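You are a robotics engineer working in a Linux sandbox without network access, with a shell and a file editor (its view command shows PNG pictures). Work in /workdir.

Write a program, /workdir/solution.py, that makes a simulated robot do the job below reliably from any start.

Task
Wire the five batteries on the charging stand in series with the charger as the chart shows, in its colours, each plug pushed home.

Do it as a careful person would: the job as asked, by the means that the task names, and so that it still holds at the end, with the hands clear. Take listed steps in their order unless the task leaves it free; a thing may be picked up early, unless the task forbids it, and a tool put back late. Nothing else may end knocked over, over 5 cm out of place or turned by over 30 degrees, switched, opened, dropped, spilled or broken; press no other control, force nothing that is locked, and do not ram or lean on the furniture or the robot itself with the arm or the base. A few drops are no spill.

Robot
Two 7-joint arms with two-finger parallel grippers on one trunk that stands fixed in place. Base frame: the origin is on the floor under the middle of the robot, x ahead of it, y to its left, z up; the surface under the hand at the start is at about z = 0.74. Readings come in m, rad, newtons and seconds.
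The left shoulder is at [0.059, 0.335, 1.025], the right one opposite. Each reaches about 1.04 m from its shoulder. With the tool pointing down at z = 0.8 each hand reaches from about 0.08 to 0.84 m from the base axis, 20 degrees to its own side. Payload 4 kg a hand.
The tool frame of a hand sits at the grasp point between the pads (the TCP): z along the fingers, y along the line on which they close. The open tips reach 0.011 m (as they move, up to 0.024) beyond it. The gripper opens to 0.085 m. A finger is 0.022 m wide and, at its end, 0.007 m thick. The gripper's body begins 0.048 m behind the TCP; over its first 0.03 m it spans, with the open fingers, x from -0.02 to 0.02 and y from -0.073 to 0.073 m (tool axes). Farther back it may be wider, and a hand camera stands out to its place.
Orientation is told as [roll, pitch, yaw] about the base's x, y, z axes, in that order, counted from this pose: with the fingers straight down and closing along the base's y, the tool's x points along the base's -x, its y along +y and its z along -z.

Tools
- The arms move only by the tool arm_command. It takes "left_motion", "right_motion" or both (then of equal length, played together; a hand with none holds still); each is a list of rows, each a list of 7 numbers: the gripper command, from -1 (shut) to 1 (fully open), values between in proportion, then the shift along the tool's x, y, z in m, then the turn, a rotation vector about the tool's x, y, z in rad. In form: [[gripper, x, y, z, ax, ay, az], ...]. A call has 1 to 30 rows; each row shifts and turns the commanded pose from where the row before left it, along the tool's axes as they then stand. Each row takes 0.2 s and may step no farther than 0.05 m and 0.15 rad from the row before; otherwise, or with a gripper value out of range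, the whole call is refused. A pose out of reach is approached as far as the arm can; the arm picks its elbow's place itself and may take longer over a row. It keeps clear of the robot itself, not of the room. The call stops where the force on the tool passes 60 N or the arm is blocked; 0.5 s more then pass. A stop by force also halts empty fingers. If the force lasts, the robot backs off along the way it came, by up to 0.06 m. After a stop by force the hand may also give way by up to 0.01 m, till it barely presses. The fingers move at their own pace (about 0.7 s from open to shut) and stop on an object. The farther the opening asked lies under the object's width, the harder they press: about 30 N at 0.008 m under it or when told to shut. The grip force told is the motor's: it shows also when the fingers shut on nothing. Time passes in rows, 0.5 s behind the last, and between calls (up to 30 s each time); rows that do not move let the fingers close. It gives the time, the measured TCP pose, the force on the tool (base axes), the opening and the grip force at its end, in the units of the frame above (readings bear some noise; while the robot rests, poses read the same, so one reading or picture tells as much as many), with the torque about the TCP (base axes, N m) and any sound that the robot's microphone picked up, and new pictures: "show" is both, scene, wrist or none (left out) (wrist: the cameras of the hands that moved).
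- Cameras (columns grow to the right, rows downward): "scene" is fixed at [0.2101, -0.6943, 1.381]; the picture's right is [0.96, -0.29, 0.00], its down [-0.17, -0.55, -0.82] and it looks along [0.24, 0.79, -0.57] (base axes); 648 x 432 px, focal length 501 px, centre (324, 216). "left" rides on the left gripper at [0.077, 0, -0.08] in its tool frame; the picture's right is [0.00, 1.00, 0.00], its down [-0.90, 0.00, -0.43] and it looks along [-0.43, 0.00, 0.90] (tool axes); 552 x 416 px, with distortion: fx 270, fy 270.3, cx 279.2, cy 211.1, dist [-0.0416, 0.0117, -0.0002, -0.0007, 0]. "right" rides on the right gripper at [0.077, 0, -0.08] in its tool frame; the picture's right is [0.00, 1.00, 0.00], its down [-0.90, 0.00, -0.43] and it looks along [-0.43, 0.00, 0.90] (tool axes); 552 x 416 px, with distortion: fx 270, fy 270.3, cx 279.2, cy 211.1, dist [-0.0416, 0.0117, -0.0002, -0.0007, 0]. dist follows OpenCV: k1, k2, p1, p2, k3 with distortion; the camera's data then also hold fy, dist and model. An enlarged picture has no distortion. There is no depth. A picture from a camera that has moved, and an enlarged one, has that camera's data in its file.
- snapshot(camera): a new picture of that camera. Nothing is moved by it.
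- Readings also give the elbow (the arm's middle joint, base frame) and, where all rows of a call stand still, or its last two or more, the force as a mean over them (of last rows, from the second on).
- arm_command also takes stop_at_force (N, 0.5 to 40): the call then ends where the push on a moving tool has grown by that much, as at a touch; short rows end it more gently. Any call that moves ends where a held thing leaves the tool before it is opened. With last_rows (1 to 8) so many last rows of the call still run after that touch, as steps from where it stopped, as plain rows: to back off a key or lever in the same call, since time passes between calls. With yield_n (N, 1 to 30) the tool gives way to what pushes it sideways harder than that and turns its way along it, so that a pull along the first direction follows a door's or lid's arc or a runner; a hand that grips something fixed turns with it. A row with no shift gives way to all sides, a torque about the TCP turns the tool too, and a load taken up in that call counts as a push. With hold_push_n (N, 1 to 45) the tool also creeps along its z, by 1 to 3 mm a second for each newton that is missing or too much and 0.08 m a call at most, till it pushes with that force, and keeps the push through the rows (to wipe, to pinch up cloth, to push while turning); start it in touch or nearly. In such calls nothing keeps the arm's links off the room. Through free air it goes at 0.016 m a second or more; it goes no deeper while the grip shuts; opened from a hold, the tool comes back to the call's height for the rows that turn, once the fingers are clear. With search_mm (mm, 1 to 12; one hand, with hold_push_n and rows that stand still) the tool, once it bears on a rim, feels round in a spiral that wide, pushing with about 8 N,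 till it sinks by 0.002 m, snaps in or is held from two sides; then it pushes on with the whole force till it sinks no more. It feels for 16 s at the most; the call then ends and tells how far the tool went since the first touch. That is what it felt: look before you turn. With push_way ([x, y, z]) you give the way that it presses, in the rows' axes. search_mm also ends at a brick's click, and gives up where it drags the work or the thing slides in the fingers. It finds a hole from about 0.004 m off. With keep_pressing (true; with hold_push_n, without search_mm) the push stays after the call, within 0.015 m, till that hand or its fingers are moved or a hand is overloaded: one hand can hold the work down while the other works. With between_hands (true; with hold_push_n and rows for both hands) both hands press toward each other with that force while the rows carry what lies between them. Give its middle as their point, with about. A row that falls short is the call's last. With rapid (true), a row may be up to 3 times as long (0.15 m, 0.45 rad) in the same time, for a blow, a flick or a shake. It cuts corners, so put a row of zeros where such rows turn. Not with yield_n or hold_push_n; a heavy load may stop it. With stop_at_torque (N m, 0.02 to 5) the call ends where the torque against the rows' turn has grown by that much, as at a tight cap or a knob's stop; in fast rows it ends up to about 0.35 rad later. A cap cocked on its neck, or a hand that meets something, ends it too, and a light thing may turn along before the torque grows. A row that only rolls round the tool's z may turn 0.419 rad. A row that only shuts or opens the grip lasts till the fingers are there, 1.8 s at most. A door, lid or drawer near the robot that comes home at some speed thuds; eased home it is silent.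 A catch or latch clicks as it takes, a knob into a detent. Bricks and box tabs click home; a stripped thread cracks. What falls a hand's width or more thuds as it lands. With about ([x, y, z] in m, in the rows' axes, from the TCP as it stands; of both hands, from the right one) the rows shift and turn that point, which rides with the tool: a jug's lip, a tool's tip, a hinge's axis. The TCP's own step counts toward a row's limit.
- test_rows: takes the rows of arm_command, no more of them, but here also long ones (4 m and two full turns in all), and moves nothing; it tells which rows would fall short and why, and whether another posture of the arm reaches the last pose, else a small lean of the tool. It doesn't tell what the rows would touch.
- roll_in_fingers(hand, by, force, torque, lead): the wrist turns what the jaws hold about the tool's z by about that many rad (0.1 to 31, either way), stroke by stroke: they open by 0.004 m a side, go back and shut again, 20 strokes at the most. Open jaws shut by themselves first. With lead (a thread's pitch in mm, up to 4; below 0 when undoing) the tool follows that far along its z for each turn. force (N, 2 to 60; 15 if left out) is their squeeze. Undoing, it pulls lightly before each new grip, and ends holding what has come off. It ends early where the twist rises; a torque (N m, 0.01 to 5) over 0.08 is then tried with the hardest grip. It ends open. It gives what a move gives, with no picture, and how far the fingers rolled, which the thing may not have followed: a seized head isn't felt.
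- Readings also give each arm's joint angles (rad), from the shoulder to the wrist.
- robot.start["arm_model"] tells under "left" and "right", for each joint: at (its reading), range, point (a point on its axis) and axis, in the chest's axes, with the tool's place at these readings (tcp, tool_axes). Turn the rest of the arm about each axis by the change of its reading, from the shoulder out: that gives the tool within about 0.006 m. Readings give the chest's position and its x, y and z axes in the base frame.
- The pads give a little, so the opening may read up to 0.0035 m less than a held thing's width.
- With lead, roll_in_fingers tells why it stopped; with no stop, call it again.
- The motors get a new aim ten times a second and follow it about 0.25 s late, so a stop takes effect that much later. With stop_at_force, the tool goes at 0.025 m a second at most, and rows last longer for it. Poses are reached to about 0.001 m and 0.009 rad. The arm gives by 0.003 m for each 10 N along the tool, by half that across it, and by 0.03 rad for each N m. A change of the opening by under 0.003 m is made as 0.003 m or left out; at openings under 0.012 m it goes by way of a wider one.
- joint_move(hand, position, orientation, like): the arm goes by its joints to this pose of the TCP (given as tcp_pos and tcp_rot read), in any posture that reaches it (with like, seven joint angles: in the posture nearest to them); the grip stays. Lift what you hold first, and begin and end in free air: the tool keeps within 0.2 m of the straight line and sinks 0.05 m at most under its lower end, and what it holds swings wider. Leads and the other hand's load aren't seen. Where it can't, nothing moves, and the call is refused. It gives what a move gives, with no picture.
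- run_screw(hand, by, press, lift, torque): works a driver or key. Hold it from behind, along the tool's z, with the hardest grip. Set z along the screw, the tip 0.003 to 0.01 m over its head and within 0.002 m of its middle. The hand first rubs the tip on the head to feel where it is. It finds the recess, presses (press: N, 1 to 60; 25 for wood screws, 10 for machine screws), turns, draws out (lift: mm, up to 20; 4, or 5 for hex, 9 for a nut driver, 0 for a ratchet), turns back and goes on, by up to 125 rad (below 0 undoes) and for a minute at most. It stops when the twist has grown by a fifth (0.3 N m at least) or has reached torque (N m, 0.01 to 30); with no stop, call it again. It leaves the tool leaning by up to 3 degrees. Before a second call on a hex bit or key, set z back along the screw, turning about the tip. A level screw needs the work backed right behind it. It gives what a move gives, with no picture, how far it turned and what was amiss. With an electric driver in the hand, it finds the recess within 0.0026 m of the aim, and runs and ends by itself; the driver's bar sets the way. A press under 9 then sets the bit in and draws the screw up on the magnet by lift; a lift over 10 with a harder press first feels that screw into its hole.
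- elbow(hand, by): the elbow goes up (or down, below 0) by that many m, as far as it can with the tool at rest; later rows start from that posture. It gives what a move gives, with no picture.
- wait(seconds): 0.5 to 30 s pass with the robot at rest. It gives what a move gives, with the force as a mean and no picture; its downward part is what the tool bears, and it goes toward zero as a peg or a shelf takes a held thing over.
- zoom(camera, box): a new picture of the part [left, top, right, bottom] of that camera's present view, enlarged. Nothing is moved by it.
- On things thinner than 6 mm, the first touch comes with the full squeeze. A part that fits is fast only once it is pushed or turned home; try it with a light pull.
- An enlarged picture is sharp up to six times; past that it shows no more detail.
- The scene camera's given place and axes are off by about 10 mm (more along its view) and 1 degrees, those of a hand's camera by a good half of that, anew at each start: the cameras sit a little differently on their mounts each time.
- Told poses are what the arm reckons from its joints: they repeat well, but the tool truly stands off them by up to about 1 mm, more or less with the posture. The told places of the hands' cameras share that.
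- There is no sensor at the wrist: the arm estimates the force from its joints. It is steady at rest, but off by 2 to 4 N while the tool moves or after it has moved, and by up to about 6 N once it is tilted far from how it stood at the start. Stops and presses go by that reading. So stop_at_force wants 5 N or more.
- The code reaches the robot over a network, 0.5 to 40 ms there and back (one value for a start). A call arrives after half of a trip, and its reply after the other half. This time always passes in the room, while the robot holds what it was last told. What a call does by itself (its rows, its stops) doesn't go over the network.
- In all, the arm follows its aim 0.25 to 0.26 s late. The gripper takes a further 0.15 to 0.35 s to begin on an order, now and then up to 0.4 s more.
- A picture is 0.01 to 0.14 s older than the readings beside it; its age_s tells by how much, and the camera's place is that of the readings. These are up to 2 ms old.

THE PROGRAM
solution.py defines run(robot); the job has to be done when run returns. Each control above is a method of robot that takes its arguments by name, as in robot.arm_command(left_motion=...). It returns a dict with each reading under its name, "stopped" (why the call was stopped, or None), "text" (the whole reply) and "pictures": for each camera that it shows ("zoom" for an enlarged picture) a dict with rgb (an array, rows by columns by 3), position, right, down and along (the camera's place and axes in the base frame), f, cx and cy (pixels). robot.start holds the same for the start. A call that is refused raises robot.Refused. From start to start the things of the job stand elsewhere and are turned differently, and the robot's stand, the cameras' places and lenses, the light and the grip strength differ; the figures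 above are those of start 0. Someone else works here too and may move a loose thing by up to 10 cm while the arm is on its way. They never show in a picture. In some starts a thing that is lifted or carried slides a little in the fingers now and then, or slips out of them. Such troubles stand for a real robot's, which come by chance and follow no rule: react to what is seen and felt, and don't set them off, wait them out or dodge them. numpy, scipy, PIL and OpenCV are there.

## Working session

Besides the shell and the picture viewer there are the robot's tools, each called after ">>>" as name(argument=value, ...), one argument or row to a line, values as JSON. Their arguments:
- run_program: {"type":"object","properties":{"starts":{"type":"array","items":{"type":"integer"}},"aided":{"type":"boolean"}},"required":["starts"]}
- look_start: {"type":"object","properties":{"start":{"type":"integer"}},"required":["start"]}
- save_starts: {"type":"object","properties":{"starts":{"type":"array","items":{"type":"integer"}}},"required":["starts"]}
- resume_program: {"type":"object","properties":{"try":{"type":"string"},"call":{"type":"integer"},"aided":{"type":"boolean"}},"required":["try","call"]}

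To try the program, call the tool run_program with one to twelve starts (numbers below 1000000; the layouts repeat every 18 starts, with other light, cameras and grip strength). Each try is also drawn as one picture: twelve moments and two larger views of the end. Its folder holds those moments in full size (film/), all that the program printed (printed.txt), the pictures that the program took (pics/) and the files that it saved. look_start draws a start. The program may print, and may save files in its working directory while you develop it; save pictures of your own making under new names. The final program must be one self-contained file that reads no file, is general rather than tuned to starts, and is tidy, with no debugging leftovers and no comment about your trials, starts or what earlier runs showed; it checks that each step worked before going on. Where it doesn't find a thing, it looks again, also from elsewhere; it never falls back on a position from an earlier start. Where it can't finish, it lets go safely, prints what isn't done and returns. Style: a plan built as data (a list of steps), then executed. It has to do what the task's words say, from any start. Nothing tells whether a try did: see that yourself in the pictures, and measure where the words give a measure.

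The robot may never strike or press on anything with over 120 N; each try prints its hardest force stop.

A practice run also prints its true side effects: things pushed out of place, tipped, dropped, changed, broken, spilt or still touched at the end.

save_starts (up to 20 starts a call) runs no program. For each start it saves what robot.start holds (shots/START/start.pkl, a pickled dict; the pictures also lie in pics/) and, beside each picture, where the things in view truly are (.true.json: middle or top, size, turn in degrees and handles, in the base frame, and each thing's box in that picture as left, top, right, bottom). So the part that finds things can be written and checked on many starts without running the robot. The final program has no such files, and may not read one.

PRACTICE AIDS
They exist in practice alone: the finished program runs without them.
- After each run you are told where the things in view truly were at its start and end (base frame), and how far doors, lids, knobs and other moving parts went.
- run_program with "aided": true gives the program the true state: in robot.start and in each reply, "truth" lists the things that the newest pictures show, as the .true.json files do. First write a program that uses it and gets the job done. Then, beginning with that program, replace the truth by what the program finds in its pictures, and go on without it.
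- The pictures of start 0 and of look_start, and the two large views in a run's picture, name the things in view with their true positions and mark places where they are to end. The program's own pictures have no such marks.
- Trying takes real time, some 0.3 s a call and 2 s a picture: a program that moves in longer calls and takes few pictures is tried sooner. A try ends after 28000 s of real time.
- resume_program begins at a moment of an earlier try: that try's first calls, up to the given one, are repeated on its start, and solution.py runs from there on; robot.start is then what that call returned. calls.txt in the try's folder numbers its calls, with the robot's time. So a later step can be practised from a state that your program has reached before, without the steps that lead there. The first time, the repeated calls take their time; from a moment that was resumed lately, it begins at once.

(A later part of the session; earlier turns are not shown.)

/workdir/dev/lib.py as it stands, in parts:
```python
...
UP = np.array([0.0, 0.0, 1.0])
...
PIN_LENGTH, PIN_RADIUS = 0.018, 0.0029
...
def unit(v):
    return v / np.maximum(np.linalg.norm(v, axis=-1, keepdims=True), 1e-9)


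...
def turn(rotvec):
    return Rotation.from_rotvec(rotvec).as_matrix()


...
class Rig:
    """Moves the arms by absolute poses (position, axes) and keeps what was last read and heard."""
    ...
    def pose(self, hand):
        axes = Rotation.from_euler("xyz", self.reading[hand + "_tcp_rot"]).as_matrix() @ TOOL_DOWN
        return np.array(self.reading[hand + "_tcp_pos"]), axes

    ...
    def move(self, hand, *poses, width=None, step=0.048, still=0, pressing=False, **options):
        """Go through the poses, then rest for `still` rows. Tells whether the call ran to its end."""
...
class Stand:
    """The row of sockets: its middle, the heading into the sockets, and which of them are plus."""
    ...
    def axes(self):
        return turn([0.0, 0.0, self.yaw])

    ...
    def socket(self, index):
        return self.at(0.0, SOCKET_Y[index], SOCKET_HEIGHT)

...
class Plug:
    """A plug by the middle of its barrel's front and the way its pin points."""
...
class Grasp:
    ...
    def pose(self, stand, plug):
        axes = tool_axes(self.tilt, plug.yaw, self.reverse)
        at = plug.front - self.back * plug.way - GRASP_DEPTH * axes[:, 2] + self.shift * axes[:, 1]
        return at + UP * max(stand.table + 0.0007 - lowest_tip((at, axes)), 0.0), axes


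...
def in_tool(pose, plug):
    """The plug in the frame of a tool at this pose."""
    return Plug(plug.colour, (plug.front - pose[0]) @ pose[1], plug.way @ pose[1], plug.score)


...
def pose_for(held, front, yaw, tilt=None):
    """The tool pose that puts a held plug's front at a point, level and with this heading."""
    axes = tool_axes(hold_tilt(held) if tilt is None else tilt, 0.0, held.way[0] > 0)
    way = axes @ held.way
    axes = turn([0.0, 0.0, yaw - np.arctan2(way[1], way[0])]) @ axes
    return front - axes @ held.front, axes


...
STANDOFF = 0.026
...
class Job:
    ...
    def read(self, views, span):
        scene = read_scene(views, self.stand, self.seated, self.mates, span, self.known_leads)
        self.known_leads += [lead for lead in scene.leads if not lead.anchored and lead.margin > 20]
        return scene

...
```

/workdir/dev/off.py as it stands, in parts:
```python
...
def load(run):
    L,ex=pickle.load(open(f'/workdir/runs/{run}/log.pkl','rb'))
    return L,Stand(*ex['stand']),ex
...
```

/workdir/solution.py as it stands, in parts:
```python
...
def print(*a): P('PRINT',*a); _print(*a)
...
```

```bash
cd /workdir && sed -n 100,114p runs/011_start3/calls.txt | cut -c1-220; ls runs/011_start3; cat dev/off.py | head -60; cat dev/e6.py | head -60
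```

```text
100 167.8 s arm_command
101 169.6 s arm_command
102 170.7 s arm_command
103 172.4 s arm_command
104 174.7 s arm_command
105 174.7 s zoom
106 176.0 s arm_command
107 177.8 s arm_command
108 179.3 s arm_command
109 180.3 s arm_command
110 181.2 s arm_command
111 182.3 s arm_command
112 183.4 s arm_command
113 184.5 s arm_command
114 186.2 s arm_command
calls.txt
film
film.png
log.pkl
log.txt
pics
printed.txt
solution.py
import sys,pickle,time,json,glob; sys.path.insert(0,'/workdir/dev')
exec(''.join(open(f).read() for f in sorted(glob.glob('/workdir/src/*.py'))))
np.set_printoptions(precision=4,suppress=True,linewidth=170)
def load(run):
    L,ex=pickle.load(open(f'/workdir/runs/{run}/log.pkl','rb'))
    return L,Stand(*ex['stand']),ex
def mk(l,stand,white=None): return read_colours(View(*l['args']),stand,white)
BGR={'red':(255,160,0),'blue':(0,255,255),'black':(255,0,255)}
def draw(v,plugs=(),paths=(),s=1):
    im=cv2.resize(v.rgb,None,fx=s,fy=s,interpolation=cv2.INTER_CUBIC)
    P=lambda p:((v.project(np.array(p))+.5)*s-.5).round().astype(np.int32)
    for i,p in enumerate(paths): cv2.polylines(im,[P(p)],False,[(0,255,0),(255,255,0),(255,0,255),(255,255,255),(255,128,0),(0,0,0)][i%6],1)
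    for p in plugs:
        a=unit(np.cross(p.way,p.front-v.position))
        out=[p.front+p.way*x+a*y for x,y in[(-.038,.003),(-.028,.004),(-.028,.007),(0,.007),(0,.003),(.015,.003),(.018,.001),(.018,-.001),(.015,-.003),(0,-.003),(0,-.007),(-.028,-.007),(-.028,-.004),(-.038,-.003)]]
        cv2.polylines(im,[P(out)],True,BGR[p.colour],1)
        cv2.putText(im,'%.2f'%p.score,tuple(map(int,P(p.front+p.way*.03))),0,.4,(0,0,0),1)
    return im
def grid(ims,cols,f='/workdir/pics/m.png'):
    h=max(i.shape[0] for i in ims);w=max(i.shape[1] for i in ims)
    M=np.zeros((h*((len(ims)+cols-1)//cols),w*cols,3),np.uint8)
    for k,i in enumerate(ims): M[k//cols*h:k//cols*h+i.shape[0],k%cols*w:k%cols*w+i.shape[1]]=i
    cv2.imwrite(f,M[...,::-1])
def showmaps(v):
    m=v.maps; im=np.dstack([m['red'][...,0]+m['red'][...,1],m['black'][...,0]+m['red'][...,1],m['blue'][...,0]])
    im+=.15*(1-m['red'][...,3:])+.15*(1-m['black'][...,3:])
    return (np.clip(im,0,1)*255).astype(np.uint8)

def scene_of(L,stand,ex,si):
    sc=ex['scenes'][si]; views=[mk(L[n],stand) for n in sc['views']]
    mates=sc.get('mates') or {k:o for s in build_plan(stand) for k,o in itertools.permutations(s.sockets)}
    earlier=[Lead('',tuple(Plug(*p) for p in l),None) for l in sc.get('earlier',[])]
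    return read_scene(views,stand,sc['seated'],mates,sc['span'],earlier)
T=.3
def tcp_for(front,yaw,tilt=T,back=.017):
    u=np.array([np.cos(yaw),np.sin(yaw),0]); R=ori(tilt,yaw)
    return np.array(front)-back*u-R[:,2]*(.0203/np.cos(tilt)),R
def plugs(robot,near=None):
    r=robot.snapshot(camera='scene')
    out=[t for t in r['truth'] if 'plug' in t['name']]
    if near is not None: print('   TRUE',[(t['centre'],t['yaw']+90,t['tilt']) for t in out if np.linalg.norm(np.array(t['centre'][:2])-near[:2])<.09])
    return out
def rel(b,h,d,n=1,g=None,**kw):
    p,R=b.pose(h)
    if g is not None: b.grip[h]=g
    b.last=r=b.r.arm_command(**{h+'_motion':[[b.grip[h],*map(float,R.T@d/n),0,0,0]]*n},**kw)
    print('rel',d,r[h+'_tcp_pos'],r[h+'_tcp_rot'],'F',r[h+'_ft_force'],r[h+'_opening'],r[h+'_grasp_force'],r['stopped'],[l for l in r['text'].split('\n') if 'joint' not in l and 'left_' not in l and 'right_' not in l and 'chest' not in l])
def grab(b,robot,h,near):
    P=min([t for t in plugs(robot) if t['centre'][2]<.78],key=lambda t:np.linalg.norm(np.array(t['centre'][:2])-near))
    yaw=np.radians((P['yaw']+180)%180-90); u=np.array([np.cos(yaw),np.sin(yaw),0])
    p,R=tcp_for(np.array(P['centre'])+.010*u,yaw)
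    b.go(h,p+[0,0,.07],R,g=-.35)
    b.go(h,p,R,step=.02); rel(b,h,np.zeros(3),3,-1)
    return p,R
def run(robot):
    b=B(robot); h='left'; X=np.array([1.,0,0])
    b.go('right',[.42,-.4,1.1],ori(0))
    p,R=grab(b,robot,h,[.488,.056])
    for z in (.06,.12,.2,.3):
        b.go(h,p+[0,0,z],R,step=.02); plugs(robot,p); robot.zoom(camera='scene',box=[180,100,450,280])
    sock=np.array([.5418,.0221,.8007]); p,R=tcp_for(sock,0)
    b.go(h,p+[-.04,0,.25],R,step=.02)
    b.go(h,p+[-.028,0,.02],R,step=.02); b.go(h,p+[-.023,0,0],R);  plugs(robot,p);robot.zoom(camera='scene',box=[180,100,450,280])
    for i in range(12):
        rel(b,h,X*(.015 if i==0 else .002))
        if i>3: plugs(robot,p)
    rel(b,h,-X*.004); rel(b,h,0*X,3,-.5); plugs(robot,p)
    b.go(h,tcp_for(sock,0,back=.044)[0],R); rel(b,h,0*X,3,-.77);b.snap(h,'z',[210,200,350,330])
    for i in range(8): rel(b,h,X*.002)
    plugs(robot,p);b.snap(h,'z',[210,200,350,330])
    rel(b,h,-X*.012); rel(b,h,0*X,3,-.5); b.go(h,p,R); rel(b,h,0*X,3,-1)
    for i in range(10): rel(b,h,-X*.002)
    plugs(robot,p)
    b.save()
```

```bash
cd /workdir && grep -v "again" runs/011_start2/log.txt | grep -v "  mv\|scene\|gap\|held" | cut -c1-170 | uniq -f4 -c | head -90
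```

```text
      1 [   3s c2 v0] JOINTMOVE right [1.796, -0.646, 1.693, 1.475, 0.635, 1.574, 1.869]
      1 [  28s c16 v6]   ODD r err [1.8 0.8 2.7] F [-1.2 -1.4  0.5] op 0.0853 gf 0.0   [0.415, 0.307, -0.375, 2.075, 0.991, 0.585, 1.574]
      1 [  37s c25 v11] stand [ 0.5902 -0.1099  0.8019] 0.0001
      1 [  57s c38 v17] plan [('blue', (4, 6), 0.05), ('blue', (5, 7), -0.05), ('blue', (2, 3), 0.25), ('blue', (8, 10), -0.31), ('black', (9, 11), -0.17), ('red', (0, 1), 0.14)]
      1 [  75s c44 v20] MOVE 0.9s blu(0.451,-0.027,0.749 y39 p1 s0.82) -> 6 left cov None tilt 0.33 back 0.017 w 0.021 sh 0.0015 rev 0 dir 1 cost 0.88
      1 [  89s c48 v21]   ODD l err [-0.7 -0.5  3.7] F [-1.1  0.8  2.4] op 0.0205 gf 0.1 stopped in row 6 (left hand): the force on the tool changed by as much  [1.075, 0.855, 0.
      1 [ 103s c59 v22] inserted snap False
      2 [ 116s c69 v22] PRESSED 6 snap False
      1 [ 145s c86 v26] TUG 2.2s blu(0.560,-0.182,0.747 y-30 p-19 s0.72) -> 4 right cov None pinch [ 0.4933 -0.1577  0.7659] pull [-0.0497  0.1201  0.    ] yaw 0.47 cost 1.28
      1 [ 179s c100 v29] TUG 2.1s blu(0.460,-0.138,0.747 y-30 p0 s0.56) -> 4 right cov None pinch [ 0.3673 -0.0919  0.7824] pull [ 0.0495 -0.0495  0.    ] yaw 0.54 cost 1.17
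      1 [ 191s c104 v31] MOVE 0.2s blu(0.480,-0.100,0.747 y-28 p-2 s0.79) -> 4 right cov None tilt 0.26 back 0.017 w 0.024 sh 0.0000 rev 0 dir 1 cost 0.03
      1 [ 233s c115 v33] SEARCH time: 233.0 / left_tcp_pos: [0.4402, 0.5392, 1.0593] / left_tcp_rot: [-0.003, 0.002, 1.199] / left_ft_force: [-0.6, -0.8, 0.9] / left_mean force: 
      1 [ 238s c119 v33]   ODD r err [5.  0.8 0.1] F [ 1.1  0.  -0.5] op 0.0229 gf 0.1   [0.148, 0.775, -0.822, 1.564, 0.951, 0.972, 1.854]
      1 [ 238s c119 v33] inserted snap True
      1 [ 244s c125 v36] MOVE 1.6s blu(0.445,-0.163,0.747 y-70 p-1 s0.77) -> 5 right cov None tilt 0.27 back 0.017 w 0.024 sh 0.0000 rev 0 dir 1 cost 0.01
      1 [ 274s c139 v38] inserted snap True
      1 [ 279s c145 v41] MOVE 1.5s blu(0.543,-0.079,0.747 y39 p-2 s0.71) -> 7 right cov 0.16 tilt 0.37 back 0.021 w 0.021 sh -0.0015 rev 0 dir 1 cost 1.54
      1 [ 293s c149 v42]   ODD r err [-3.4 -2.4 11.8] F [-1.7 -3.2  2.8] op 0.0208 gf 0.0 stopped in row 5 (right hand): the force on the tool changed by as muc  [0.049, 0.759, -
      1 [ 294s c150 v42]   ODD r err [-3.1 -2.9 11.7] F [-4.  -3.3  3.5] op 0.0208 gf 0.2 stopped in row 3 (right hand): the force on the tool changed by as muc  [0.051, 0.759, -
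      1 [ 304s c158 v45] TUG 1.2s blu(0.540,-0.084,0.747 y44 p-2 s0.72) -> 7 right cov 0.0 pinch [ 0.5027 -0.1213  0.7659] pull [-0.0707 -0.0707  0.    ] yaw 2.31 cost 2.63
      1 [ 316s c161 v45]   ODD r err [0.8 0.7 2.9] F [-1.1 -0.8  6.5] op 0.0183 gf 0.3   [0.332, 0.787, -0.166, 1.695, 0.185, 0.67, 0.237]
      2 [ 328s c170 v48] CHOICE none
      1 [ 364s c189 v57] TUG 0.9s blu(0.529,-0.076,0.747 y124 p-1 s0.69) -> 7 right cov 0.0 pinch [ 0.5292 -0.1499  0.8204] pull [0.   0.13 0.  ] yaw 1.03 cost 9.16
      2 [ 391s c202 v60] CHOICE none
      1 [ 427s c221 v69] TUG 0.6s blu(0.529,-0.076,0.747 y124 p-2 s0.67) -> 7 left cov 0.255 pinch [ 0.5223 -0.0958  0.7728] pull [0.   0.04 0.  ] yaw -0.36 cost 32.93
      1 [ 438s c224 v69]   ODD l err [-0.7 -0.7  3.9] F [-0.7  1.1  2.6] op 0.0183 gf 0.1 stopped in row 6 (left hand): the force on the tool changed by as much  [0.649, 0.901, -
      1 [ 442s c226 v69]   ODD l err [  2.7 -15.9   3.3] F [ 1.7 -2.8  1.6] op 0.0028 gf 28.7 stopped in row 9 (left hand): the force on the tool changed by as much  [0.597, 0.85
      1 [ 445s c228 v69]   ODD l err [-0.4  3.2 -1.2] F [ 0.7 -0.7  0.7] op 0.0229 gf 0.1   [0.559, 0.724, -0.361, 1.587, 0.606, 0.661, 2.272]
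      1 [ 451s c234 v72] TUG 0.4s blu(0.529,-0.076,0.747 y123 p0 s0.67) -> 7 left cov 0.255 pinch [ 0.5277 -0.0926  0.7688] pull [-0.   -0.04  0.  ] yaw -0.47 cost 29.29
      1 [ 463s c237 v72]   ODD l err [-2.1  0.4 11. ] F [-0.1  0.1  2.3] op 0.0183 gf 0.2 stopped in row 6 (left hand): the force on the tool changed by as much  [0.588, 0.897, -
      1 [ 464s c238 v72]   ODD l err [-2.   0.7 11. ] F [-1.3  0.2  0.8] op 0.0183 gf 0.1 stopped in row 3 (left hand): the force on the tool changed by as much  [0.586, 0.897, -
      1 [ 472s c246 v75] CHOICE none
      1 [ 494s c259 v81] TUG 0.4s blu(0.530,-0.076,0.749 y123 p3 s0.67) -> 7 right cov 0.0 pinch [ 0.5658 -0.2188  0.7754] pull [-0.0651  0.1571  0.    ] yaw -0.21 cost 12.98
      1 [ 527s c273 v84] MOVE 0.1s blu(0.565,0.027,0.747 y25 p-3 s0.81) -> 7 right cov None tilt 0.24 back 0.017 w 0.024 sh 0.0000 rev 0 dir 1 cost 0.03
      1 [ 551s c287 v86] inserted snap True
      1 [ 562s c294 v89] MOVE 0.2s blu(0.497,0.109,0.747 y-27 p-1 s0.88) -> 3 left cov None tilt 0.27 back 0.017 w 0.024 sh 0.0000 rev 0 dir 1 cost -0.03
      1 [ 586s c310 v91] inserted snap False
      2 [ 599s c320 v91] PRESSED 3 snap False
      1 [ 627s c337 v95] MOVE 0.2s blu(0.521,0.143,0.747 y42 p-2 s0.85) -> 2 left cov None tilt 0.26 back 0.017 w 0.024 sh 0.0000 rev 0 dir 1 cost -0.05
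      1 [ 652s c353 v97] inserted snap True
      1 [ 663s c360 v100] MOVE 0.2s blu(0.458,-0.439,0.748 y-28 p2 s0.68) -> 8 right cov None tilt 0.24 back 0.017 w 0.021 sh -0.0015 rev 0 dir 1 cost 1.44
      1 [ 687s c374 v102] inserted snap True
      1 [ 692s c380 v105] TUG 1.2s blu(0.487,-0.277,0.752 y-99 p-23 s0.75) -> 10 right cov None pinch [ 0.4941 -0.2281  0.7899] pull [-0.0919 -0.0919  0.    ] yaw 1.80 cost 1.40
      1 [ 719s c393 v108] MOVE 0.1s blu(0.356,-0.326,0.747 y-137 p-14 s0.77) -> 10 right cov None tilt 0.04 back 0.017 w 0.024 sh 0.0000 rev 0 dir 1 cost -0.06
      1 [ 746s c407 v110] inserted snap True
     15 [ 752s c413 v113] CHOICE none
      1 [ 990s c565 v182] TUG 2.1s red(0.465,0.061,0.748 y19 p0 s0.71) -> 0 right cov 0.0 pinch [0.3982 0.0391 0.7659] pull [0.   0.13 0.  ] yaw -0.22 cost 0.73
      1 [1024s c579 v185] MOVE 1.1s red(0.467,0.188,0.747 y18 p-3 s0.89) -> 0 left cov None tilt 0.24 back 0.017 w 0.024 sh 0.0000 rev 0 dir 1 cost -0.08
      1 [1049s c595 v187] inserted snap False
      1 [1061s c604 v187] PRESSED 0 snap False
      1 [1077s c612 v191] TUG 2.0s red(0.558,0.170,0.801 y-177 p-10 s0.52) -> 0 left cov None pinch [0.5093 0.1763 0.8039] pull [-0.1  0.   0. ] yaw -0.28 cost 0.94
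      1 [1102s c625 v194] MOVE 0.3s red(0.464,0.074,0.747 y-32 p-1 s0.89) -> 1 left cov None tilt 0.28 back 0.017 w 0.024 sh 0.0000 rev 0 dir 1 cost -0.06
      1 [1128s c641 v196] inserted snap True
      1 [1133s c647 v199] MOVE 2.3s red(0.527,0.189,0.747 y46 p-2 s0.86) -> 0 left cov 0.19 tilt 0.26 back 0.017 w 0.024 sh 0.0000 rev 0 dir 1 cost -0.08
      1 [1162s c663 v201] inserted snap True
      1 [1190s c680 v205] PRESSED 3 snap False
     29 [1221s c699 v214] CHOICE none
      1 [1679s c985 v346] TUG 2.5s red(0.562,0.170,0.801 y179 p-4 s0.56) -> 0 left cov None pinch [0.5658 0.172  0.8165] pull [-0.1  0.   0. ] yaw 0.03 cost 0.81
      8 [1710s c998 v349] CHOICE none
      1 [1850s c1078 v385] TUG 2.6s red(0.561,0.170,0.804 y-178 p-8 s0.57) -> 0 left cov None pinch [0.5323 0.1676 0.8093] pull [-0.1  0.   0. ] yaw 0.14 cost 0.87
      1 [1865s c1083 v385]   ODD l err [99.3  0.4 -2.5] F [ 3.1 -1.6 -5.6] op 0.0031 gf 28.2 stopped in row 5 (left hand): the force on the tool changed by as much  [-0.155, 0.89
      1 [1869s c1085 v385]   ODD l err [-1.4 -0.1  3. ] F [-1.7 -1.5  1.3] op 0.0232 gf 0.2   [-0.188, 0.796, -0.925, 1.545, 0.677, 1.145, 2.126]
      3 [1874s c1091 v388] CHOICE none
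      1 [1937s c1126 v400] PRESSED 3 snap False
      8 [1964s c1141 v407] CHOICE none
      1 [2085s c1217 v443] MOVE 1.8s blu(0.493,-0.245,0.776 y57 p18 s0.46) -> 4 right cov 0.145 tilt 0.52 back 0.021 w 0.021 sh -0.0015 rev 1 dir 1 cost 4.19
     34 [2095s c1221 v445] CHOICE none
      1 [2692s c1571 v600] PRESSED 3 snap False
      1 [2702s c1574 v601] PRINT Not done: the blue plug is not home in minus of battery 2; the blue plug is not home in plus of battery 3; the blue plug is not home in minus of 
      1 [2702s c1574 v601] real 2359
```

```bash
cd /workdir && python3 - <<'E'
exec(open('dev/off.py').read())
L,stand,ex=load('011_start3')
print(stand, ex['held'][2], ex['mount'])
import json,glob
print(open(sorted(glob.glob('shots/3/pics/*left*.true.json'))[0]).read()[:700])
E
cat > dev/x1.py <<'E'
def rep(rig,h,tag,aim=None):
    r=rig.reading; at,ax=rig.pose(h); aim=aim or rig.aim[h]
    print(tag,'x %.4f'%at[0],'e',np.round((at-aim[0])*1e3,1),'rot',np.round(Rotation.from_matrix(ax@aim[1].T).as_rotvec()*1e3).astype(int),'F',r[h+'_ft_force'],'T',r[h+'_wrist_torque'],rig.heard,(r['stopped'] or '')[:30])
def true(robot,near,cam='scene'):
    out=[t for t in robot.snapshot(camera=cam)['truth'] if 'plug' in t['name'] and np.linalg.norm(np.array(t['centre'])[1:]-near[1:])<.012]
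    print('     TRUE',[(t['centre'],t['yaw'],t.get('tilt')) for t in out])
def run(robot):
    rig=Rig(robot); h='left'; rig.width[h]=0.0
    stand=Stand(np.array([0.589,0.0398,0.8006]),-0.0059)
    hole=stand.socket(5); p0=rig.pose(h); X=stand.inward
    def at(d): return p0[0]+(d+STANDOFF)*X,p0[1]
    true(robot,hole,h)
    for d in np.r_[-.003,np.arange(.002,.031,.002)]:
        rig.move(h,at(d),step=.012,pressing=True,still=2); rep(rig,h,'d %.0f'%(d*1e3))
        if d>.011: true(robot,hole,h)
        if 'snap' in rig.heard: break
    print(rig.reading['text'])
E
cat dev/lib.py dev/x1.py > solution.py; sed -i '0,/^import itertools/s//import itertools/' solution.py; echo "np.set_printoptions(precision=4,suppress=True,linewidth=170)" >> solution.py
```

```text
Stand(middle=array([0.589 , 0.0398, 0.8006]), yaw=np.float64(-0.005942431814564706), plus=[True, True, False, True, False, False, True, True, False, False, True, False]) {'view': 32, 'white': array([170.7486, 165.5548, 163.1925], dtype=float32), 'held': ('blue', array([-0.0163,  0.    ,  0.0265]), array([-0.9544, -0.0054,  0.2985]))} {'left': array([ 0.0022, -0.0001,  0.0019, -0.0047, -0.0077,  0.0177]), 'right': array([ 0.0001, -0.0062,  0.0054, -0.0003, -0.0014,  0.0055])}
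{"time_s": 0.0, "things": [{"name": "red lead", "centre": [0.416, 0.242, 0.743], "corners": [[0.483, 0.209, 0.747], [0.489, 0.251, 0.747], [0.359, 0.268, 0.742], [0.356, 0.241, 0.742]], "top_z": 0.747, "box": [256, 108, 294, 187]}, {"name": "red plug", "centre": [0.515, 0.246, 0.747], "size": [0.014, 0.014, 0.056], "yaw": -99.0, "tilt": 90, "foot_top_z": [0.74, 0.754], "box": [274, 187, 283, 214]}, {"name": "red plug", "centre": [0.508, 0.205, 0.747], "size": [0.014, 0.014, 0.056], "yaw": -99.0, "tilt": 90, "foot_top_z": [0.74, 0.754], "box": [252, 184, 261, 212]}, {"name": "blue lead", "centre": [0.328, 0.262, 0.744], "corners": [[0.27, 0.242, 0.744], [0.397, 0.245, 0.749], [0.402, 0.284, 0
```

>>> resume_program(
  try="011_start3",
  call=104,
  aided=true,
)

```text
start 3: the program ran to its end; ended at 193 s after 27 calls; force stops 0; side effects: cs lead blue a is still touched; picture: runs/012_start3/film.png
truly, at the start (base frame, m): red lead middle [0.416, 0.242, 0.743]; red plug middle [0.515, 0.246, 0.747], turned -99.0 degrees; red plug middle [0.508, 0.205, 0.747], turned -99.0 degrees; blue lead middle [0.328, 0.262, 0.744]; blue plug middle [0.428, 0.286, 0.747], turned -86.0 degrees; blue plug middle [0.423, 0.247, 0.747], turned -85.0 degrees; blue lead middle [0.408, 0.057, 0.743]; blue plug middle [0.501, 0.091, 0.747], turned -82.0 degrees; blue plug middle [0.507, 0.05, 0.747], turned -82.0 degrees; blue lead middle [0.433, -0.03, 0.743]; blue plug middle [0.531, -0.009, 0.747], turned -90.0 degrees; blue plug middle [0.531, -0.051, 0.747], turned -90.0 degrees; blue lead middle [0.417, -0.234, 0.743]; blue plug middle [0.504, -0.184, 0.747], turned -73.0 degrees; blue plug middle [0.516, -0.225, 0.747], turned -73.0 degrees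; black lead middle [0.356, -0.118, 0.743]
truly, at the end (base frame, m): red lead middle [0.416, 0.242, 0.743]; red plug middle [0.515, 0.246, 0.747], turned -99.0 degrees; red plug middle [0.508, 0.205, 0.747], turned -99.0 degrees; blue lead middle [0.328, 0.262, 0.744]; blue plug middle [0.428, 0.286, 0.747], turned -86.0 degrees; blue plug middle [0.423, 0.247, 0.747], turned -85.0 degrees; blue lead middle [0.484, 0.07, 0.782]; blue plug middle [0.58, 0.11, 0.802], turned -90.0 degrees; blue plug middle [0.575, 0.022, 0.802], turned -89.0 degrees; blue lead middle [0.467, 0.038, 0.763]; blue plug middle [0.574, 0.058, 0.801], turned -90.0 degrees; blue plug middle [0.532, -0.049, 0.747], turned -125.0 degrees; wiring chart middle [0.892, 0.027, 0.923], turned -88.0 degrees; small plate group middle [0.49, -0.84, 0.8], turned -90.0 degrees; plus end group middle [0.49, -0.876, 0.816], turned 90.0 degrees
[-0.8  0.4 -0.1] rot [2 2 2] F [-2.1, 1.1, -0.1] T [-0.1, 0.18, 0.22]  
d 8 x 0.5537 e [-2.3  0.6  0. ] rot [3 4 2] F [-4.2, 2.0, 0.3] T [-0.07, 0.13, 0.23]  
d 10 x 0.5543 e [-3.7  0.3  0.1] rot [3 6 1] F [-6.3, 2.0, 0.7] T [-0.08, 0.16, 0.22]  
d 12 x 0.5550 e [-5.   0.2 -0.2] rot [3 9 1] F [-9.4, 2.5, 1.0] T [-0.11, 0.22, 0.2]  
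     TRUE [([0.568, 0.058, 0.8], -90.0, 93)]
d 14 x 0.5590 e [-3.   0.1  0. ] rot [4 7 0] F [-7.0, 2.3, 1.0] T [-0.05, 0.19, 0.09]  
     TRUE [([0.572, 0.057, 0.801], -89.0, 93)]
d 16 x 0.5598 e [-4.2  0.   0.5] rot [ 3  9 -1] F [-8.3, 2.7, 1.6] T [0.03, 0.3, 0.09]  
     TRUE [([0.573, 0.058, 0.801], -89.0, 93)]
d 18 x 0.5599 e [-6.1  0.2  0.5] rot [ 4 12 -1] F [-11.4, 2.6, 1.9] T [0.01, 0.34, 0.12]  
     TRUE [([0.573, 0.058, 0.801], -89.0, 93)]
d 20 x 0.5600 e [-8.   0.1  0.7] rot [ 5 16 -1] F [-15.1, 3.1, 3.0] T [0.03, 0.37, 0.14]  
     TRUE [([0.573, 0.058, 0.801], -90.0, 93)]
d 22 x 0.5601 e [-9.9  0.1  0.7] rot [ 7 20 -1] F [-17.4, 4.0, 3.9] T [0.06, 0.43, 0.17]  
     TRUE [([0.573, 0.058, 0.801], -90.0, 92)]
d 24 x 0.5605 e [-11.5   0.2   0.4] rot [ 7 23 -4] F [-20.8, 4.6, 4.6] T [0.12, 0.52, 0.16]  
     TRUE [([0.573, 0.057, 0.801], -89.0, 93)]
d 26 x 0.5613 e [-12.7   0.2  -0.1] rot [ 7 28 -2] F [-23.4, 5.5, 5.0] T [0.06, 0.6, 0.24]  
     TRUE [([0.573, 0.057, 0.801], -89.0, 93)]
d 28 x 0.5627 e [-13.3   0.2  -0.1] rot [ 7 30 -1] F [-24.1, 6.1, 4.9] T [0.07, 0.65, 0.26]  
     TRUE [([0.573, 0.058, 0.801], -89.0, 93)]
d 30 x 0.5645 e [-13.5   0.4  -0.6] rot [ 9 30 -1] F [-24.0, 6.8, 5.1] T [0.01, 0.65, 0.28]  
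     TRUE [([0.574, 0.058, 0.801], -90.0, 93)]
time: 193.0
left_tcp_pos: [0.5645, 0.0582, 0.8201]
left_tcp_rot: [0.009, -0.274, -0.007]
left_ft_force: [-24.0, 6.8, 5.1]
left_mean force: [-23.95, 6.79, 5.05]
left_wrist_torque: [0.01, 0.65, 0.28]
left_opening: 0.014
left_grasp_force: 27.7
left_joint angles: [0.023, 1.005, -1.031, 1.602, 1.253, 1.059, 1.689]
left_elbow: [0.4122, 0.33, 1.2551]
right_tcp_pos: [0.4394, -0.5387, 1.0601]
right_tcp_rot: [-0.002, 0.003, -1.201]
right_ft_force: [0.0, -2.0, 1.0]
right_mean force: [-0.06, -2.06, 1.02]
right_wrist_torque: [0.21, -0.25, 0.02]
right_opening: 0.085
right_grasp_force: 0.1
right_joint angles: [-1.0, 0.393, -0.738, 1.431, 0.262, 1.422, 2.201]
right_elbow: [0.1392, -0.466, 1.4149]
left joints allow a turn about the tool's z of: [1.396, -6.283]
chest position: [-0.0006, 0.0001, 1.025]
chest axes: [[1.0, 0.0, 0.0007], [0.0, 1.0, -0.0001], [-0.0007, 0.0001, 1.0]]
```

```bash
cd /workdir && head -8 runs/012_start3/printed.txt | cut -c1-150; cat > dev/xb.py <<'E'
np.set_printoptions(precision=4,suppress=True,linewidth=170)
def rep(rig,h,tag,aim=None,pin=None,W0=None):
    r=rig.reading; at,ax=rig.pose(h); aim=aim or rig.aim[h]
    F,T=np.array(r[h+'_ft_force']),np.array(r[h+'_wrist_torque'])
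    if W0 is not None: F,T=F-W0[0],T-W0[1]
    M=T+np.cross(at-pin,F) if pin is not None else T
    print(tag,'x %.1f'%(at[0]*1e3),'e',np.round((at-aim[0])*1e3,1),np.round(Rotation.from_matrix(ax@aim[1].T).as_rotvec()*1e3).astype(int),'F',np.round(F,1),'M',np.round(M,2),rig.heard,(r['stopped'] or '')[:30])
    return F,M
def true(robot,near,cam='scene'):
    out=[t for t in robot.snapshot(camera=cam)['truth'] if 'plug' in t['name'] and np.linalg.norm(np.array(t['centre'])[1:]-near[1:])<.012]
    print('     TRUE',[(t['centre'],t['yaw'],t.get('tilt')) for t in out])
def wrench(rig,h): return np.array(rig.reading[h+'_ft_force']),np.array(rig.reading[h+'_wrist_torque'])
E
cat > dev/x2.py <<'E'
def run(robot):
    rig=Rig(robot); h='left'; rig.width[h]=0.0
    stand=Stand(np.array([0.589,0.0398,0.8006]),-0.0059)
    hole=stand.socket(5); p0=rig.pose(h); X=stand.inward; Y=stand.axes[:,1]; pin=hole+.005*X
    def at(d,y=0,z=0): return p0[0]+(d+STANDOFF)*X+y*Y+z*UP,p0[1]
    rig.move(h,at(-.003),step=.012,pressing=True,still=2); W0=wrench(rig,h); print(W0)
    rig.move(h,at(.024),step=.004,pressing=True,still=2); rep(rig,h,'in',pin=pin,W0=W0)
    for r in (.002,.004,.006):
        for a in np.arange(8)*np.pi/4:
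            rig.move(h,at(.024,r*np.cos(a),r*np.sin(a)),step=.012,pressing=True,still=1); rep(rig,h,'r%d a%d'%(r*1e3,np.degrees(a)),pin=pin,W0=W0)
            if 'snap' in rig.heard: break
        true(robot,hole,h)
        if 'snap' in rig.heard: break
E
cat dev/lib.py dev/xb.py dev/x2.py > solution.py
```

```text
     TRUE [([0.536, 0.057, 0.801], -90.0, 93)]
d -3 x 0.5451 e [0.1 0.1 0.3] rot [0 0 0] F [-0.6, 0.2, -1.5] T [-0.2, -0.01, 0.15]  
d 2 x 0.5499 e [-0.1 -0.   0.6] rot [0 0 0] F [-0.1, -0.8, -1.1] T [-0.03, 0.04, 0.22]  
d 4 x 0.5519 e [-0.1  0.4  0.1] rot [0 0 0] F [-0.2, 0.0, -1.2] T [-0.11, 0.08, 0.18]  
d 6 x 0.5532 e [-0.8  0.4 -0.1] rot [2 2 2] F [-2.1, 1.1, -0.1] T [-0.1, 0.18, 0.22]  
d 8 x 0.5537 e [-2.3  0.6  0. ] rot [3 4 2] F [-4.2, 2.0, 0.3] T [-0.07, 0.13, 0.23]  
d 10 x 0.5543 e [-3.7  0.3  0.1] rot [3 6 1] F [-6.3, 2.0, 0.7] T [-0.08, 0.16, 0.22]  
d 12 x 0.5550 e [-5.   0.2 -0.2] rot [3 9 1] F [-9.4, 2.5, 1.0] T [-0.11, 0.22, 0.2]  
```

>>> resume_program(
  try="011_start3",
  call=104,
  aided=true,
)

```text
start 3: the program ran to its end; ended at 197 s after 25 calls; force stops 0; side effects: cs lead blue a is still touched; picture: runs/013_start3/film.png
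truly, at the start (base frame, m): red lead middle [0.416, 0.242, 0.743]; red plug middle [0.515, 0.246, 0.747], turned -99.0 degrees; red plug middle [0.508, 0.205, 0.747], turned -99.0 degrees; blue lead middle [0.328, 0.262, 0.744]; blue plug middle [0.428, 0.286, 0.747], turned -86.0 degrees; blue plug middle [0.423, 0.247, 0.747], turned -85.0 degrees; blue lead middle [0.408, 0.057, 0.743]; blue plug middle [0.501, 0.091, 0.747], turned -82.0 degrees; blue plug middle [0.507, 0.05, 0.747], turned -82.0 degrees; blue lead middle [0.433, -0.03, 0.743]; blue plug middle [0.531, -0.009, 0.747], turned -90.0 degrees; blue plug middle [0.531, -0.051, 0.747], turned -90.0 degrees; blue lead middle [0.417, -0.234, 0.743]; blue plug middle [0.504, -0.184, 0.747], turned -73.0 degrees; blue plug middle [0.516, -0.225, 0.747], turned -73.0 degrees; black lead middle [0.356, -0.118, 0.743]
truly, at the end (base frame, m): red lead middle [0.416, 0.242, 0.743]; red plug middle [0.515, 0.246, 0.747], turned -99.0 degrees; red plug middle [0.508, 0.205, 0.747], turned -99.0 degrees; blue lead middle [0.328, 0.262, 0.744]; blue plug middle [0.428, 0.286, 0.747], turned -86.0 degrees; blue plug middle [0.423, 0.247, 0.747], turned -85.0 degrees; blue lead middle [0.484, 0.07, 0.782]; blue plug middle [0.58, 0.11, 0.802], turned -90.0 degrees; blue plug middle [0.575, 0.022, 0.802], turned -89.0 degrees; blue lead middle [0.472, 0.041, 0.765]; blue plug middle [0.58, 0.058, 0.802], turned -90.0 degrees; blue plug middle [0.533, -0.049, 0.747], turned -129.0 degrees; wiring chart middle [0.892, 0.027, 0.923], turned -88.0 degrees; small plate group middle [0.49, -0.84, 0.8], turned -90.0 degrees; plus end group middle [0.49, -0.876, 0.816], turned 90.0 degrees
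(array([-1.1,  0.4, -1.1]), array([-0.25, -0.06,  0.13]))
in x 560.4 e [-11.6   0.2   0.2] [ 7 25 -4] F [-19.8   4.8   6.3] M [ 0.12  0.42 -0.16]  
r2 a0 x 560.4 e [-11.6  -1.7   0.2] [ 5 25 -5] F [-19.8   3.1   6. ] M [ 0.15  0.41 -0.11]  
r2 a45 x 560.5 e [-11.5  -1.1  -1.2] [ 3 27 -5] F [-19.2   2.8   4.3] M [ 0.12  0.39 -0.12]  
r2 a90 x 560.6 e [-11.4   0.2  -1.7] [ 7 28 -1] F [-18.8   4.2   3.1] M [ 0.13  0.4  -0.14]  
r2 a135 x 560.6 e [-11.4   1.5  -1.1] [ 9 28  0] F [-20.6   6.1   5.3] M [ 0.13  0.45 -0.17]  
r2 a180 x 560.6 e [-11.4   1.9   0.2] [12 27 -1] F [-21.    8.2   7.1] M [ 0.13  0.47 -0.23]  
r2 a225 x 560.6 e [-11.4   1.4   1.5] [11 25 -1] F [-20.2   7.2   8.4] M [ 0.14  0.53 -0.21]  
r2 a270 x 560.7 e [-11.3  -0.    2. ] [ 7 25 -2] F [-20.4   5.6   9.3] M [ 0.13  0.54 -0.16]  
r2 a315 x 560.7 e [-11.3  -1.3   1.4] [ 5 25 -3] F [-20.1   3.4   7.6] M [ 0.14  0.49 -0.09]  
     TRUE [([0.573, 0.057, 0.801], -89.0, 93)]
r4 a0 x 560.8 e [-11.2  -3.6   0. ] [ 0 25 -7] F [-18.    0.2   5.2] M [ 0.12  0.47 -0.06]  
r4 a45 x 561.0 e [-11.   -2.2  -2.4] [ 2 28 -6] F [-16.6   1.5   1.6] M [ 0.11  0.41 -0.12]  
r4 a90 x 563.2 e [-8.8  0.4 -2.9] [ 5 25 -1] F [-14.5   2.9   0.9] M [ 0.16  0.24 -0.08]  
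r4 a135 x 563.2 e [-8.8  2.9 -1.7] [10 23  3] F [-15.5   6.2   3. ] M [ 0.24  0.31 -0.12]  
r4 a180 x 563.2 e [-8.8  4.   1. ] [13 21  4] F [-18.4   8.9   8.3] M [ 0.22  0.39 -0.19]  
r4 a225 x 563.2 e [-8.8  2.7  3.6] [12 18  3] F [-18.1   8.3  11.1] M [ 0.27  0.49 -0.17]  
r4 a270 x 563.3 e [-8.7  0.1  4.6] [ 7 18  0] F [-18.3   5.3  12. ] M [ 0.23  0.51 -0.09]  
r4 a315 x 563.8 e [-8.2 -2.4  3.3] [ 0 14 -4] F [-15.    0.8   9.2] M [0.19 0.46 0.  ]  
     TRUE [([0.576, 0.058, 0.801], -89.0, 92)]
r6 a0 x 563.6 e [-8.4 -5.1  0.5] [ -5  18 -10] F [-13.2  -2.6   3.8] M [0.15 0.35 0.04]  
r6 a45 x 563.7 e [-8.3 -3.2 -3.3] [ 0 23 -9] F [-11.   -1.5  -1.8] M [ 0.22  0.25 -0.03]  
r6 a90 x 563.9 e [-8.1  0.6 -4.2] [ 5 24 -1] F [-12.2   2.7  -1.8] M [ 0.18  0.22 -0.08]  
r6 a135 x 567.6 e [-4.4  4.4 -3.1] [10 16  6] F [-7.5  6.5 -0.5] M [ 0.2   0.25 -0.05] heard: snap 
     TRUE [([0.58, 0.058, 0.802], -90.0, 90)]
```

```bash
cd /workdir && cat > dev/x3.py <<'E'
def push(rig,h,hole,X,W0,c=.05,log=True,n=12):
    pin=hole+.006*X; out=[]
    for k in range(n):
        F,T=wrench(rig,h); F,T=F-W0[0],T-W0[1]
        at,ax=rig.pose(h); M=T+np.cross(at-pin,F); M-=X*(M@X)
        goal=min(12+1.5*k,21)
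        spin=turn(np.clip(c*M,-.02,.02)); shift=np.clip((F+goal*X)/1900,-.004,.005)
        a,A=rig.aim[h]; piv=pin+a-at
        out.append('%.1f:%.0f,%.0f,%.0f|%.2f,%.2f'%((at[0])*1e3,*F,M[1],M[2]))
        rig.move(h,(piv+spin@(a-piv)+shift,spin@A),pressing=True)
        if 'snap' in rig.heard: break
    F=wrench(rig,h)[0]-W0[0]
    print('  ',k+1,'snap' in rig.heard,' '.join(out),'end %.1f %.0f'%(rig.pose(h)[0][0]*1e3,F[0]))
    return 'snap' in rig.heard
def run(robot):
    rig=Rig(robot); h='left'; rig.width[h]=0.0
    stand=Stand(np.array([0.589,0.0398,0.8006]),-0.0059)
    hole=stand.socket(5); p0=rig.pose(h); X=stand.inward; Y=stand.axes[:,1]
    held=in_tool(p0,Plug('blue',hole-(STANDOFF+PIN_LENGTH)*X,X))
    good=Plug('blue',np.array([-0.0163,0,0.0265]),unit(np.array([-np.cos(.3),0,np.sin(.3)])))
    for k,(sock,pitch,yaw,dy,dz,c) in enumerate([(5,0,0,0,0,.05),(5,0,0,0,0,.05),(5,.06,0,0,0,.05),(5,-.06,0,0,0,.05),(7,0,.05,0,0,.05),(7,0,-.05,0,0,.05),(7,.09,0,0,0,.05),(7,-.09,0,0,0,.05),(8,.06,.03,0,0,.1),(8,-.06,-.03,0,0,.1),(8,0,0,.001,-.0012,.1),(8,0,0,-.001,.002,.1)]):
        hole=stand.socket(sock); R=turn(-pitch*Y+yaw*UP)
        def at(d):
            p,A=pose_for(held,hole+(d-PIN_LENGTH)*X,stand.yaw); tip=hole+d*X
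            return tip+R@(p-tip)+dy*Y+dz*UP,R@A
        print(sock,pitch,yaw,dy,dz,c)
        rig.move(h,at(-.02),step=.02); rig.move(h,at(-.003),step=.012,still=1); W0=wrench(rig,h)
        rig.move(h,at(.013),step=.004,pressing=True)
        ok=push(rig,h,hole,X,W0,c)
        rig.move(h,rig.pose(h),pressing=True); rig.move(h,width=.023)
        if not ok: true(robot,hole,h); break
        held=good; p=pose_for(held,hole+.001*UP,stand.yaw); rig.move(h,p,step=.005,still=2); rig.move(h,width=0.)
        held=in_tool(rig.pose(h),Plug('blue',hole+.001*UP,X)); held.front=held.front+np.array([0,0,.001])
        rig.move(h,(p[0]-.035*X,p[1]),step=.005)
E
cat dev/lib.py dev/xb.py dev/x3.py > solution.py
```

```text
(no output)
```

>>> resume_program(
  try="011_start3",
  call=104,
)

```text
start 3: the program crashed; ended at 217 s after 47 calls; force stops 0; side effects: none; picture: runs/014_start3/film.png
truly, at the start (base frame, m): red lead middle [0.416, 0.242, 0.743]; red plug middle [0.515, 0.246, 0.747], turned -99.0 degrees; red plug middle [0.508, 0.205, 0.747], turned -99.0 degrees; blue lead middle [0.328, 0.262, 0.744]; blue plug middle [0.428, 0.286, 0.747], turned -86.0 degrees; blue plug middle [0.423, 0.247, 0.747], turned -85.0 degrees; blue lead middle [0.408, 0.057, 0.743]; blue plug middle [0.501, 0.091, 0.747], turned -82.0 degrees; blue plug middle [0.507, 0.05, 0.747], turned -82.0 degrees; blue lead middle [0.433, -0.03, 0.743]; blue plug middle [0.531, -0.009, 0.747], turned -90.0 degrees; blue plug middle [0.531, -0.051, 0.747], turned -90.0 degrees; blue lead middle [0.417, -0.234, 0.743]; blue plug middle [0.504, -0.184, 0.747], turned -73.0 degrees; blue plug middle [0.516, -0.225, 0.747], turned -73.0 degrees; black lead middle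 [0.356, -0.118, 0.743]
truly, at the end (base frame, m): red lead middle [0.416, 0.242, 0.743]; red plug middle [0.515, 0.246, 0.747], turned -99.0 degrees; red plug middle [0.508, 0.205, 0.747], turned -99.0 degrees; blue lead middle [0.328, 0.262, 0.744]; blue plug middle [0.428, 0.286, 0.747], turned -86.0 degrees; blue plug middle [0.423, 0.247, 0.747], turned -85.0 degrees; blue lead middle [0.484, 0.07, 0.782]; blue plug middle [0.58, 0.11, 0.802], turned -90.0 degrees; blue plug middle [0.575, 0.022, 0.802], turned -89.0 degrees; blue lead middle [0.467, 0.04, 0.763]; blue plug middle [0.573, 0.058, 0.801], turned -91.0 degrees; blue plug middle [0.533, -0.048, 0.747], turned -126.0 degrees; wiring chart middle [0.892, 0.027, 0.923], turned -88.0 degrees; small plate group middle [0.49, -0.84, 0.8], turned -90.0 degrees; plus end group middle [0.49, -0.876, 0.816], turned 90.0 degrees
5 0 0 0 0 0.05
   6 True 555.2:-12,4,3|0.05,-0.09 555.5:-10,1,-1|0.03,-0.02 560.1:-4,1,-0|0.25,-0.10 561.3:-12,3,2|0.10,-0.10 561.8:-14,1,1|0.13,-0.01 563.5:-15,2,0|0.02,-0.04 end 566.8 -12
5 0 0 0 0 0.05
   7 True 559.6:-3,1,1|0.13,0.08 561.2:-7,1,2|0.21,0.10 562.4:-12,1,2|0.23,0.13 562.8:-13,1,0|0.21,0.09 563.3:-16,1,-2|0.19,0.14 563.8:-16,1,0|0.22,0.05 564.7:-18,0,0|0.16,0.05 end 568.6 -14
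5 0.06 0 0 0 0.05
   12 False 552.9:-11,1,2|-0.13,-0.10 553.1:-11,1,0|-0.15,-0.04 556.9:-6,-0,-0|-0.19,-0.23 557.4:-15,4,4|-0.12,-0.23 557.4:-14,0,1|-0.13,-0.08 557.6:-16,0,1|-0.12,-0.05 557.6:-21,1,1|-0.20,-0.13 557.5:-20,0,0|-0.12,-0.05 557.5:-21,-0,0|-0.04,0.00 557.5:-21,0,1|-0.05,-0.00 557.5:-21,-0,1|-0.06,0.01 557.4:-22,1,0|-0.05,0.05 end 557.4 -20
Traceback (most recent call last):
  File "solution.py", line 1479, in run
    if not ok: true(robot,hole,h); break
               ~~~~^^^^^^^^^^^^^^
  File "solution.py", line 1446, in true
    out=[t for t in robot.snapshot(camera=cam)['truth'] if 'plug' in t['name'] and np.linalg.norm(np.array(t['centre'])[1:]-near[1:])<.012]
                    ~~~~~~~~~~~~~~~~~~~~~~~~~~^^^^^^^^^
KeyError: 'truth'
```

```bash
cd /workdir && cat runs/014_start3/printed.txt | cut -c1-330
```

```text
5 0 0 0 0 0.05
   6 True 555.2:-12,4,3|0.05,-0.09 555.5:-10,1,-1|0.03,-0.02 560.1:-4,1,-0|0.25,-0.10 561.3:-12,3,2|0.10,-0.10 561.8:-14,1,1|0.13,-0.01 563.5:-15,2,0|0.02,-0.04 end 566.8 -12
5 0 0 0 0 0.05
   7 True 559.6:-3,1,1|0.13,0.08 561.2:-7,1,2|0.21,0.10 562.4:-12,1,2|0.23,0.13 562.8:-13,1,0|0.21,0.09 563.3:-16,1,-2|0.19,0.14 563.8:-16,1,0|0.22,0.05 564.7:-18,0,0|0.16,0.05 end 568.6 -14
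5 0.06 0 0 0 0.05
   12 False 552.9:-11,1,2|-0.13,-0.10 553.1:-11,1,0|-0.15,-0.04 556.9:-6,-0,-0|-0.19,-0.23 557.4:-15,4,4|-0.12,-0.23 557.4:-14,0,1|-0.13,-0.08 557.6:-16,0,1|-0.12,-0.05 557.6:-21,1,1|-0.20,-0.13 557.5:-20,0,0|-0.12,-0.05 557.5:-21,-0,0|-0.04,0.00 557.5:-21,0,1|-0.05,-0.00 557.5:-21,-0,1|-0.06,0.01 557.4:-22,1,0|-0.05,0.05 end 55
Traceback (most recent call last):
  File "solution.py", line 1479, in run
    if not ok: true(robot,hole,h); break
               ~~~~^^^^^^^^^^^^^^
  File "solution.py", line 1446, in true
    out=[t for t in robot.snapshot(camera=cam)['truth'] if 'plug' in t['name'] and np.linalg.norm(np.array(t['centre'])[1:]-near[1:])<.012]
                    ~~~~~~~~~~~~~~~~~~~~~~~~~~^^^^^^^^^
KeyError: 'truth'
```

```bash
cd /workdir && cat > dev/x4.py <<'E'
LEANS=[(0,0)]+[(r*np.sin(a),r*np.cos(a)) for r,n in[(.025,6),(.05,10),(.078,14)] for a in np.arange(n)*2*np.pi/n]
def push(rig,h,hole,X,W0,goal=17):
    pin=hole+.006*X; out=[]; Y=np.cross(UP,X); A0=rig.aim[h][1]; n=0
    for k,(yw,pt) in enumerate(LEANS):
      while True:
        F=wrench(rig,h)[0]-W0[0]
        at,ax=rig.pose(h); shift=np.clip((F+goal*X)/2000,-.003,.003)
        a,A=rig.aim[h]; piv=pin+a-at; B=turn(yw*UP+pt*Y)@A0
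        rig.move(h,(piv+B@A.T@(a-piv)+shift,B),pressing=True); n+=1
        F=wrench(rig,h)[0]-W0[0]; at2,ax2=rig.pose(h)
        tip=lambda at,ax:(at+ax@H[0].front-hole)@X
        adv=tip(at2,ax2)-tip(at,ax); e=Rotation.from_matrix(ax2@A0.T).as_rotvec()*1e3
        out.append('%d>%.1f:%.0f,%.0f,%.0f|%.0f,%.0f'%(k,tip(at2,ax2)*1e3,*F,e[1],e[2]))
        if 'snap' in rig.heard or tip(at2,ax2)>.004 or n>45: break
        if adv<.0005 and -F@X>goal-3: break
      if 'snap' in rig.heard or tip(at2,ax2)>.004 or n>45: break
    print('  ',n,'snap' in rig.heard,' '.join(out if len(out)<12 else out[:4]+['...']+out[-7:]))
    return 'snap' in rig.heard
H=[None]
def run(robot):
    rig=Rig(robot); h='left'; rig.width[h]=0.0
    stand=Stand(np.array([0.589,0.0398,0.8006]),-0.0059)
    hole=stand.socket(5); p0=rig.pose(h); X=stand.inward; Y=stand.axes[:,1]
    held=in_tool(p0,Plug('blue',hole-(STANDOFF+PIN_LENGTH)*X,X))
    good=Plug('blue',np.array([-0.0163,0,0.0265]),unit(np.array([-np.cos(.3),0,np.sin(.3)])))
    for k,(sock,pitch,yaw,dy,dz) in enumerate([(5,0,0,0,0),(5,0,0,0,0),(5,.03,0,0,0),(5,-.03,0,0,0),(5,.06,0,0,0),(5,-.06,0,0,0),(7,0,0,0,0),(7,0,.05,0,0),(7,0,-.05,0,0),(7,.09,0,0,0),(7,-.09,0,0,0),(8,.06,.03,0,0),(8,-.06,-.03,0,0),(8,0,0,.001,-.0012),(8,0,0,-.001,.002)]):
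        hole=stand.socket(sock); R=turn(-pitch*Y+yaw*UP); H[0]=held
        def at(d):
            p,A=pose_for(held,hole+(d-PIN_LENGTH)*X,stand.yaw); tip=hole+d*X
            return tip+R@(p-tip)+dy*Y+dz*UP,R@A
        print(sock,pitch,yaw,dy,dz)
        rig.move(h,at(-.02),step=.02); rig.move(h,at(-.003),step=.012,still=1); W0=wrench(rig,h)
        rig.move(h,at(.013),step=.004,pressing=True)
        ok=push(rig,h,hole,X,W0)
        rig.move(h,rig.pose(h),pressing=True); rig.move(h,width=.023); true(robot,hole,h)
        if not ok: break
        held=good; p=pose_for(held,hole+.001*UP,stand.yaw); rig.move(h,p,step=.005,still=2); rig.move(h,width=0.)
        held=in_tool(rig.pose(h),Plug('blue',hole+.001*UP,X)); held.front=held.front+np.array([0,0,.001])
        rig.move(h,(p[0]-.035*X,p[1]),step=.005); true(robot,hole,h)
E
cat dev/lib.py dev/xb.py dev/x4.py > solution.py
```

```text
(no output)
```

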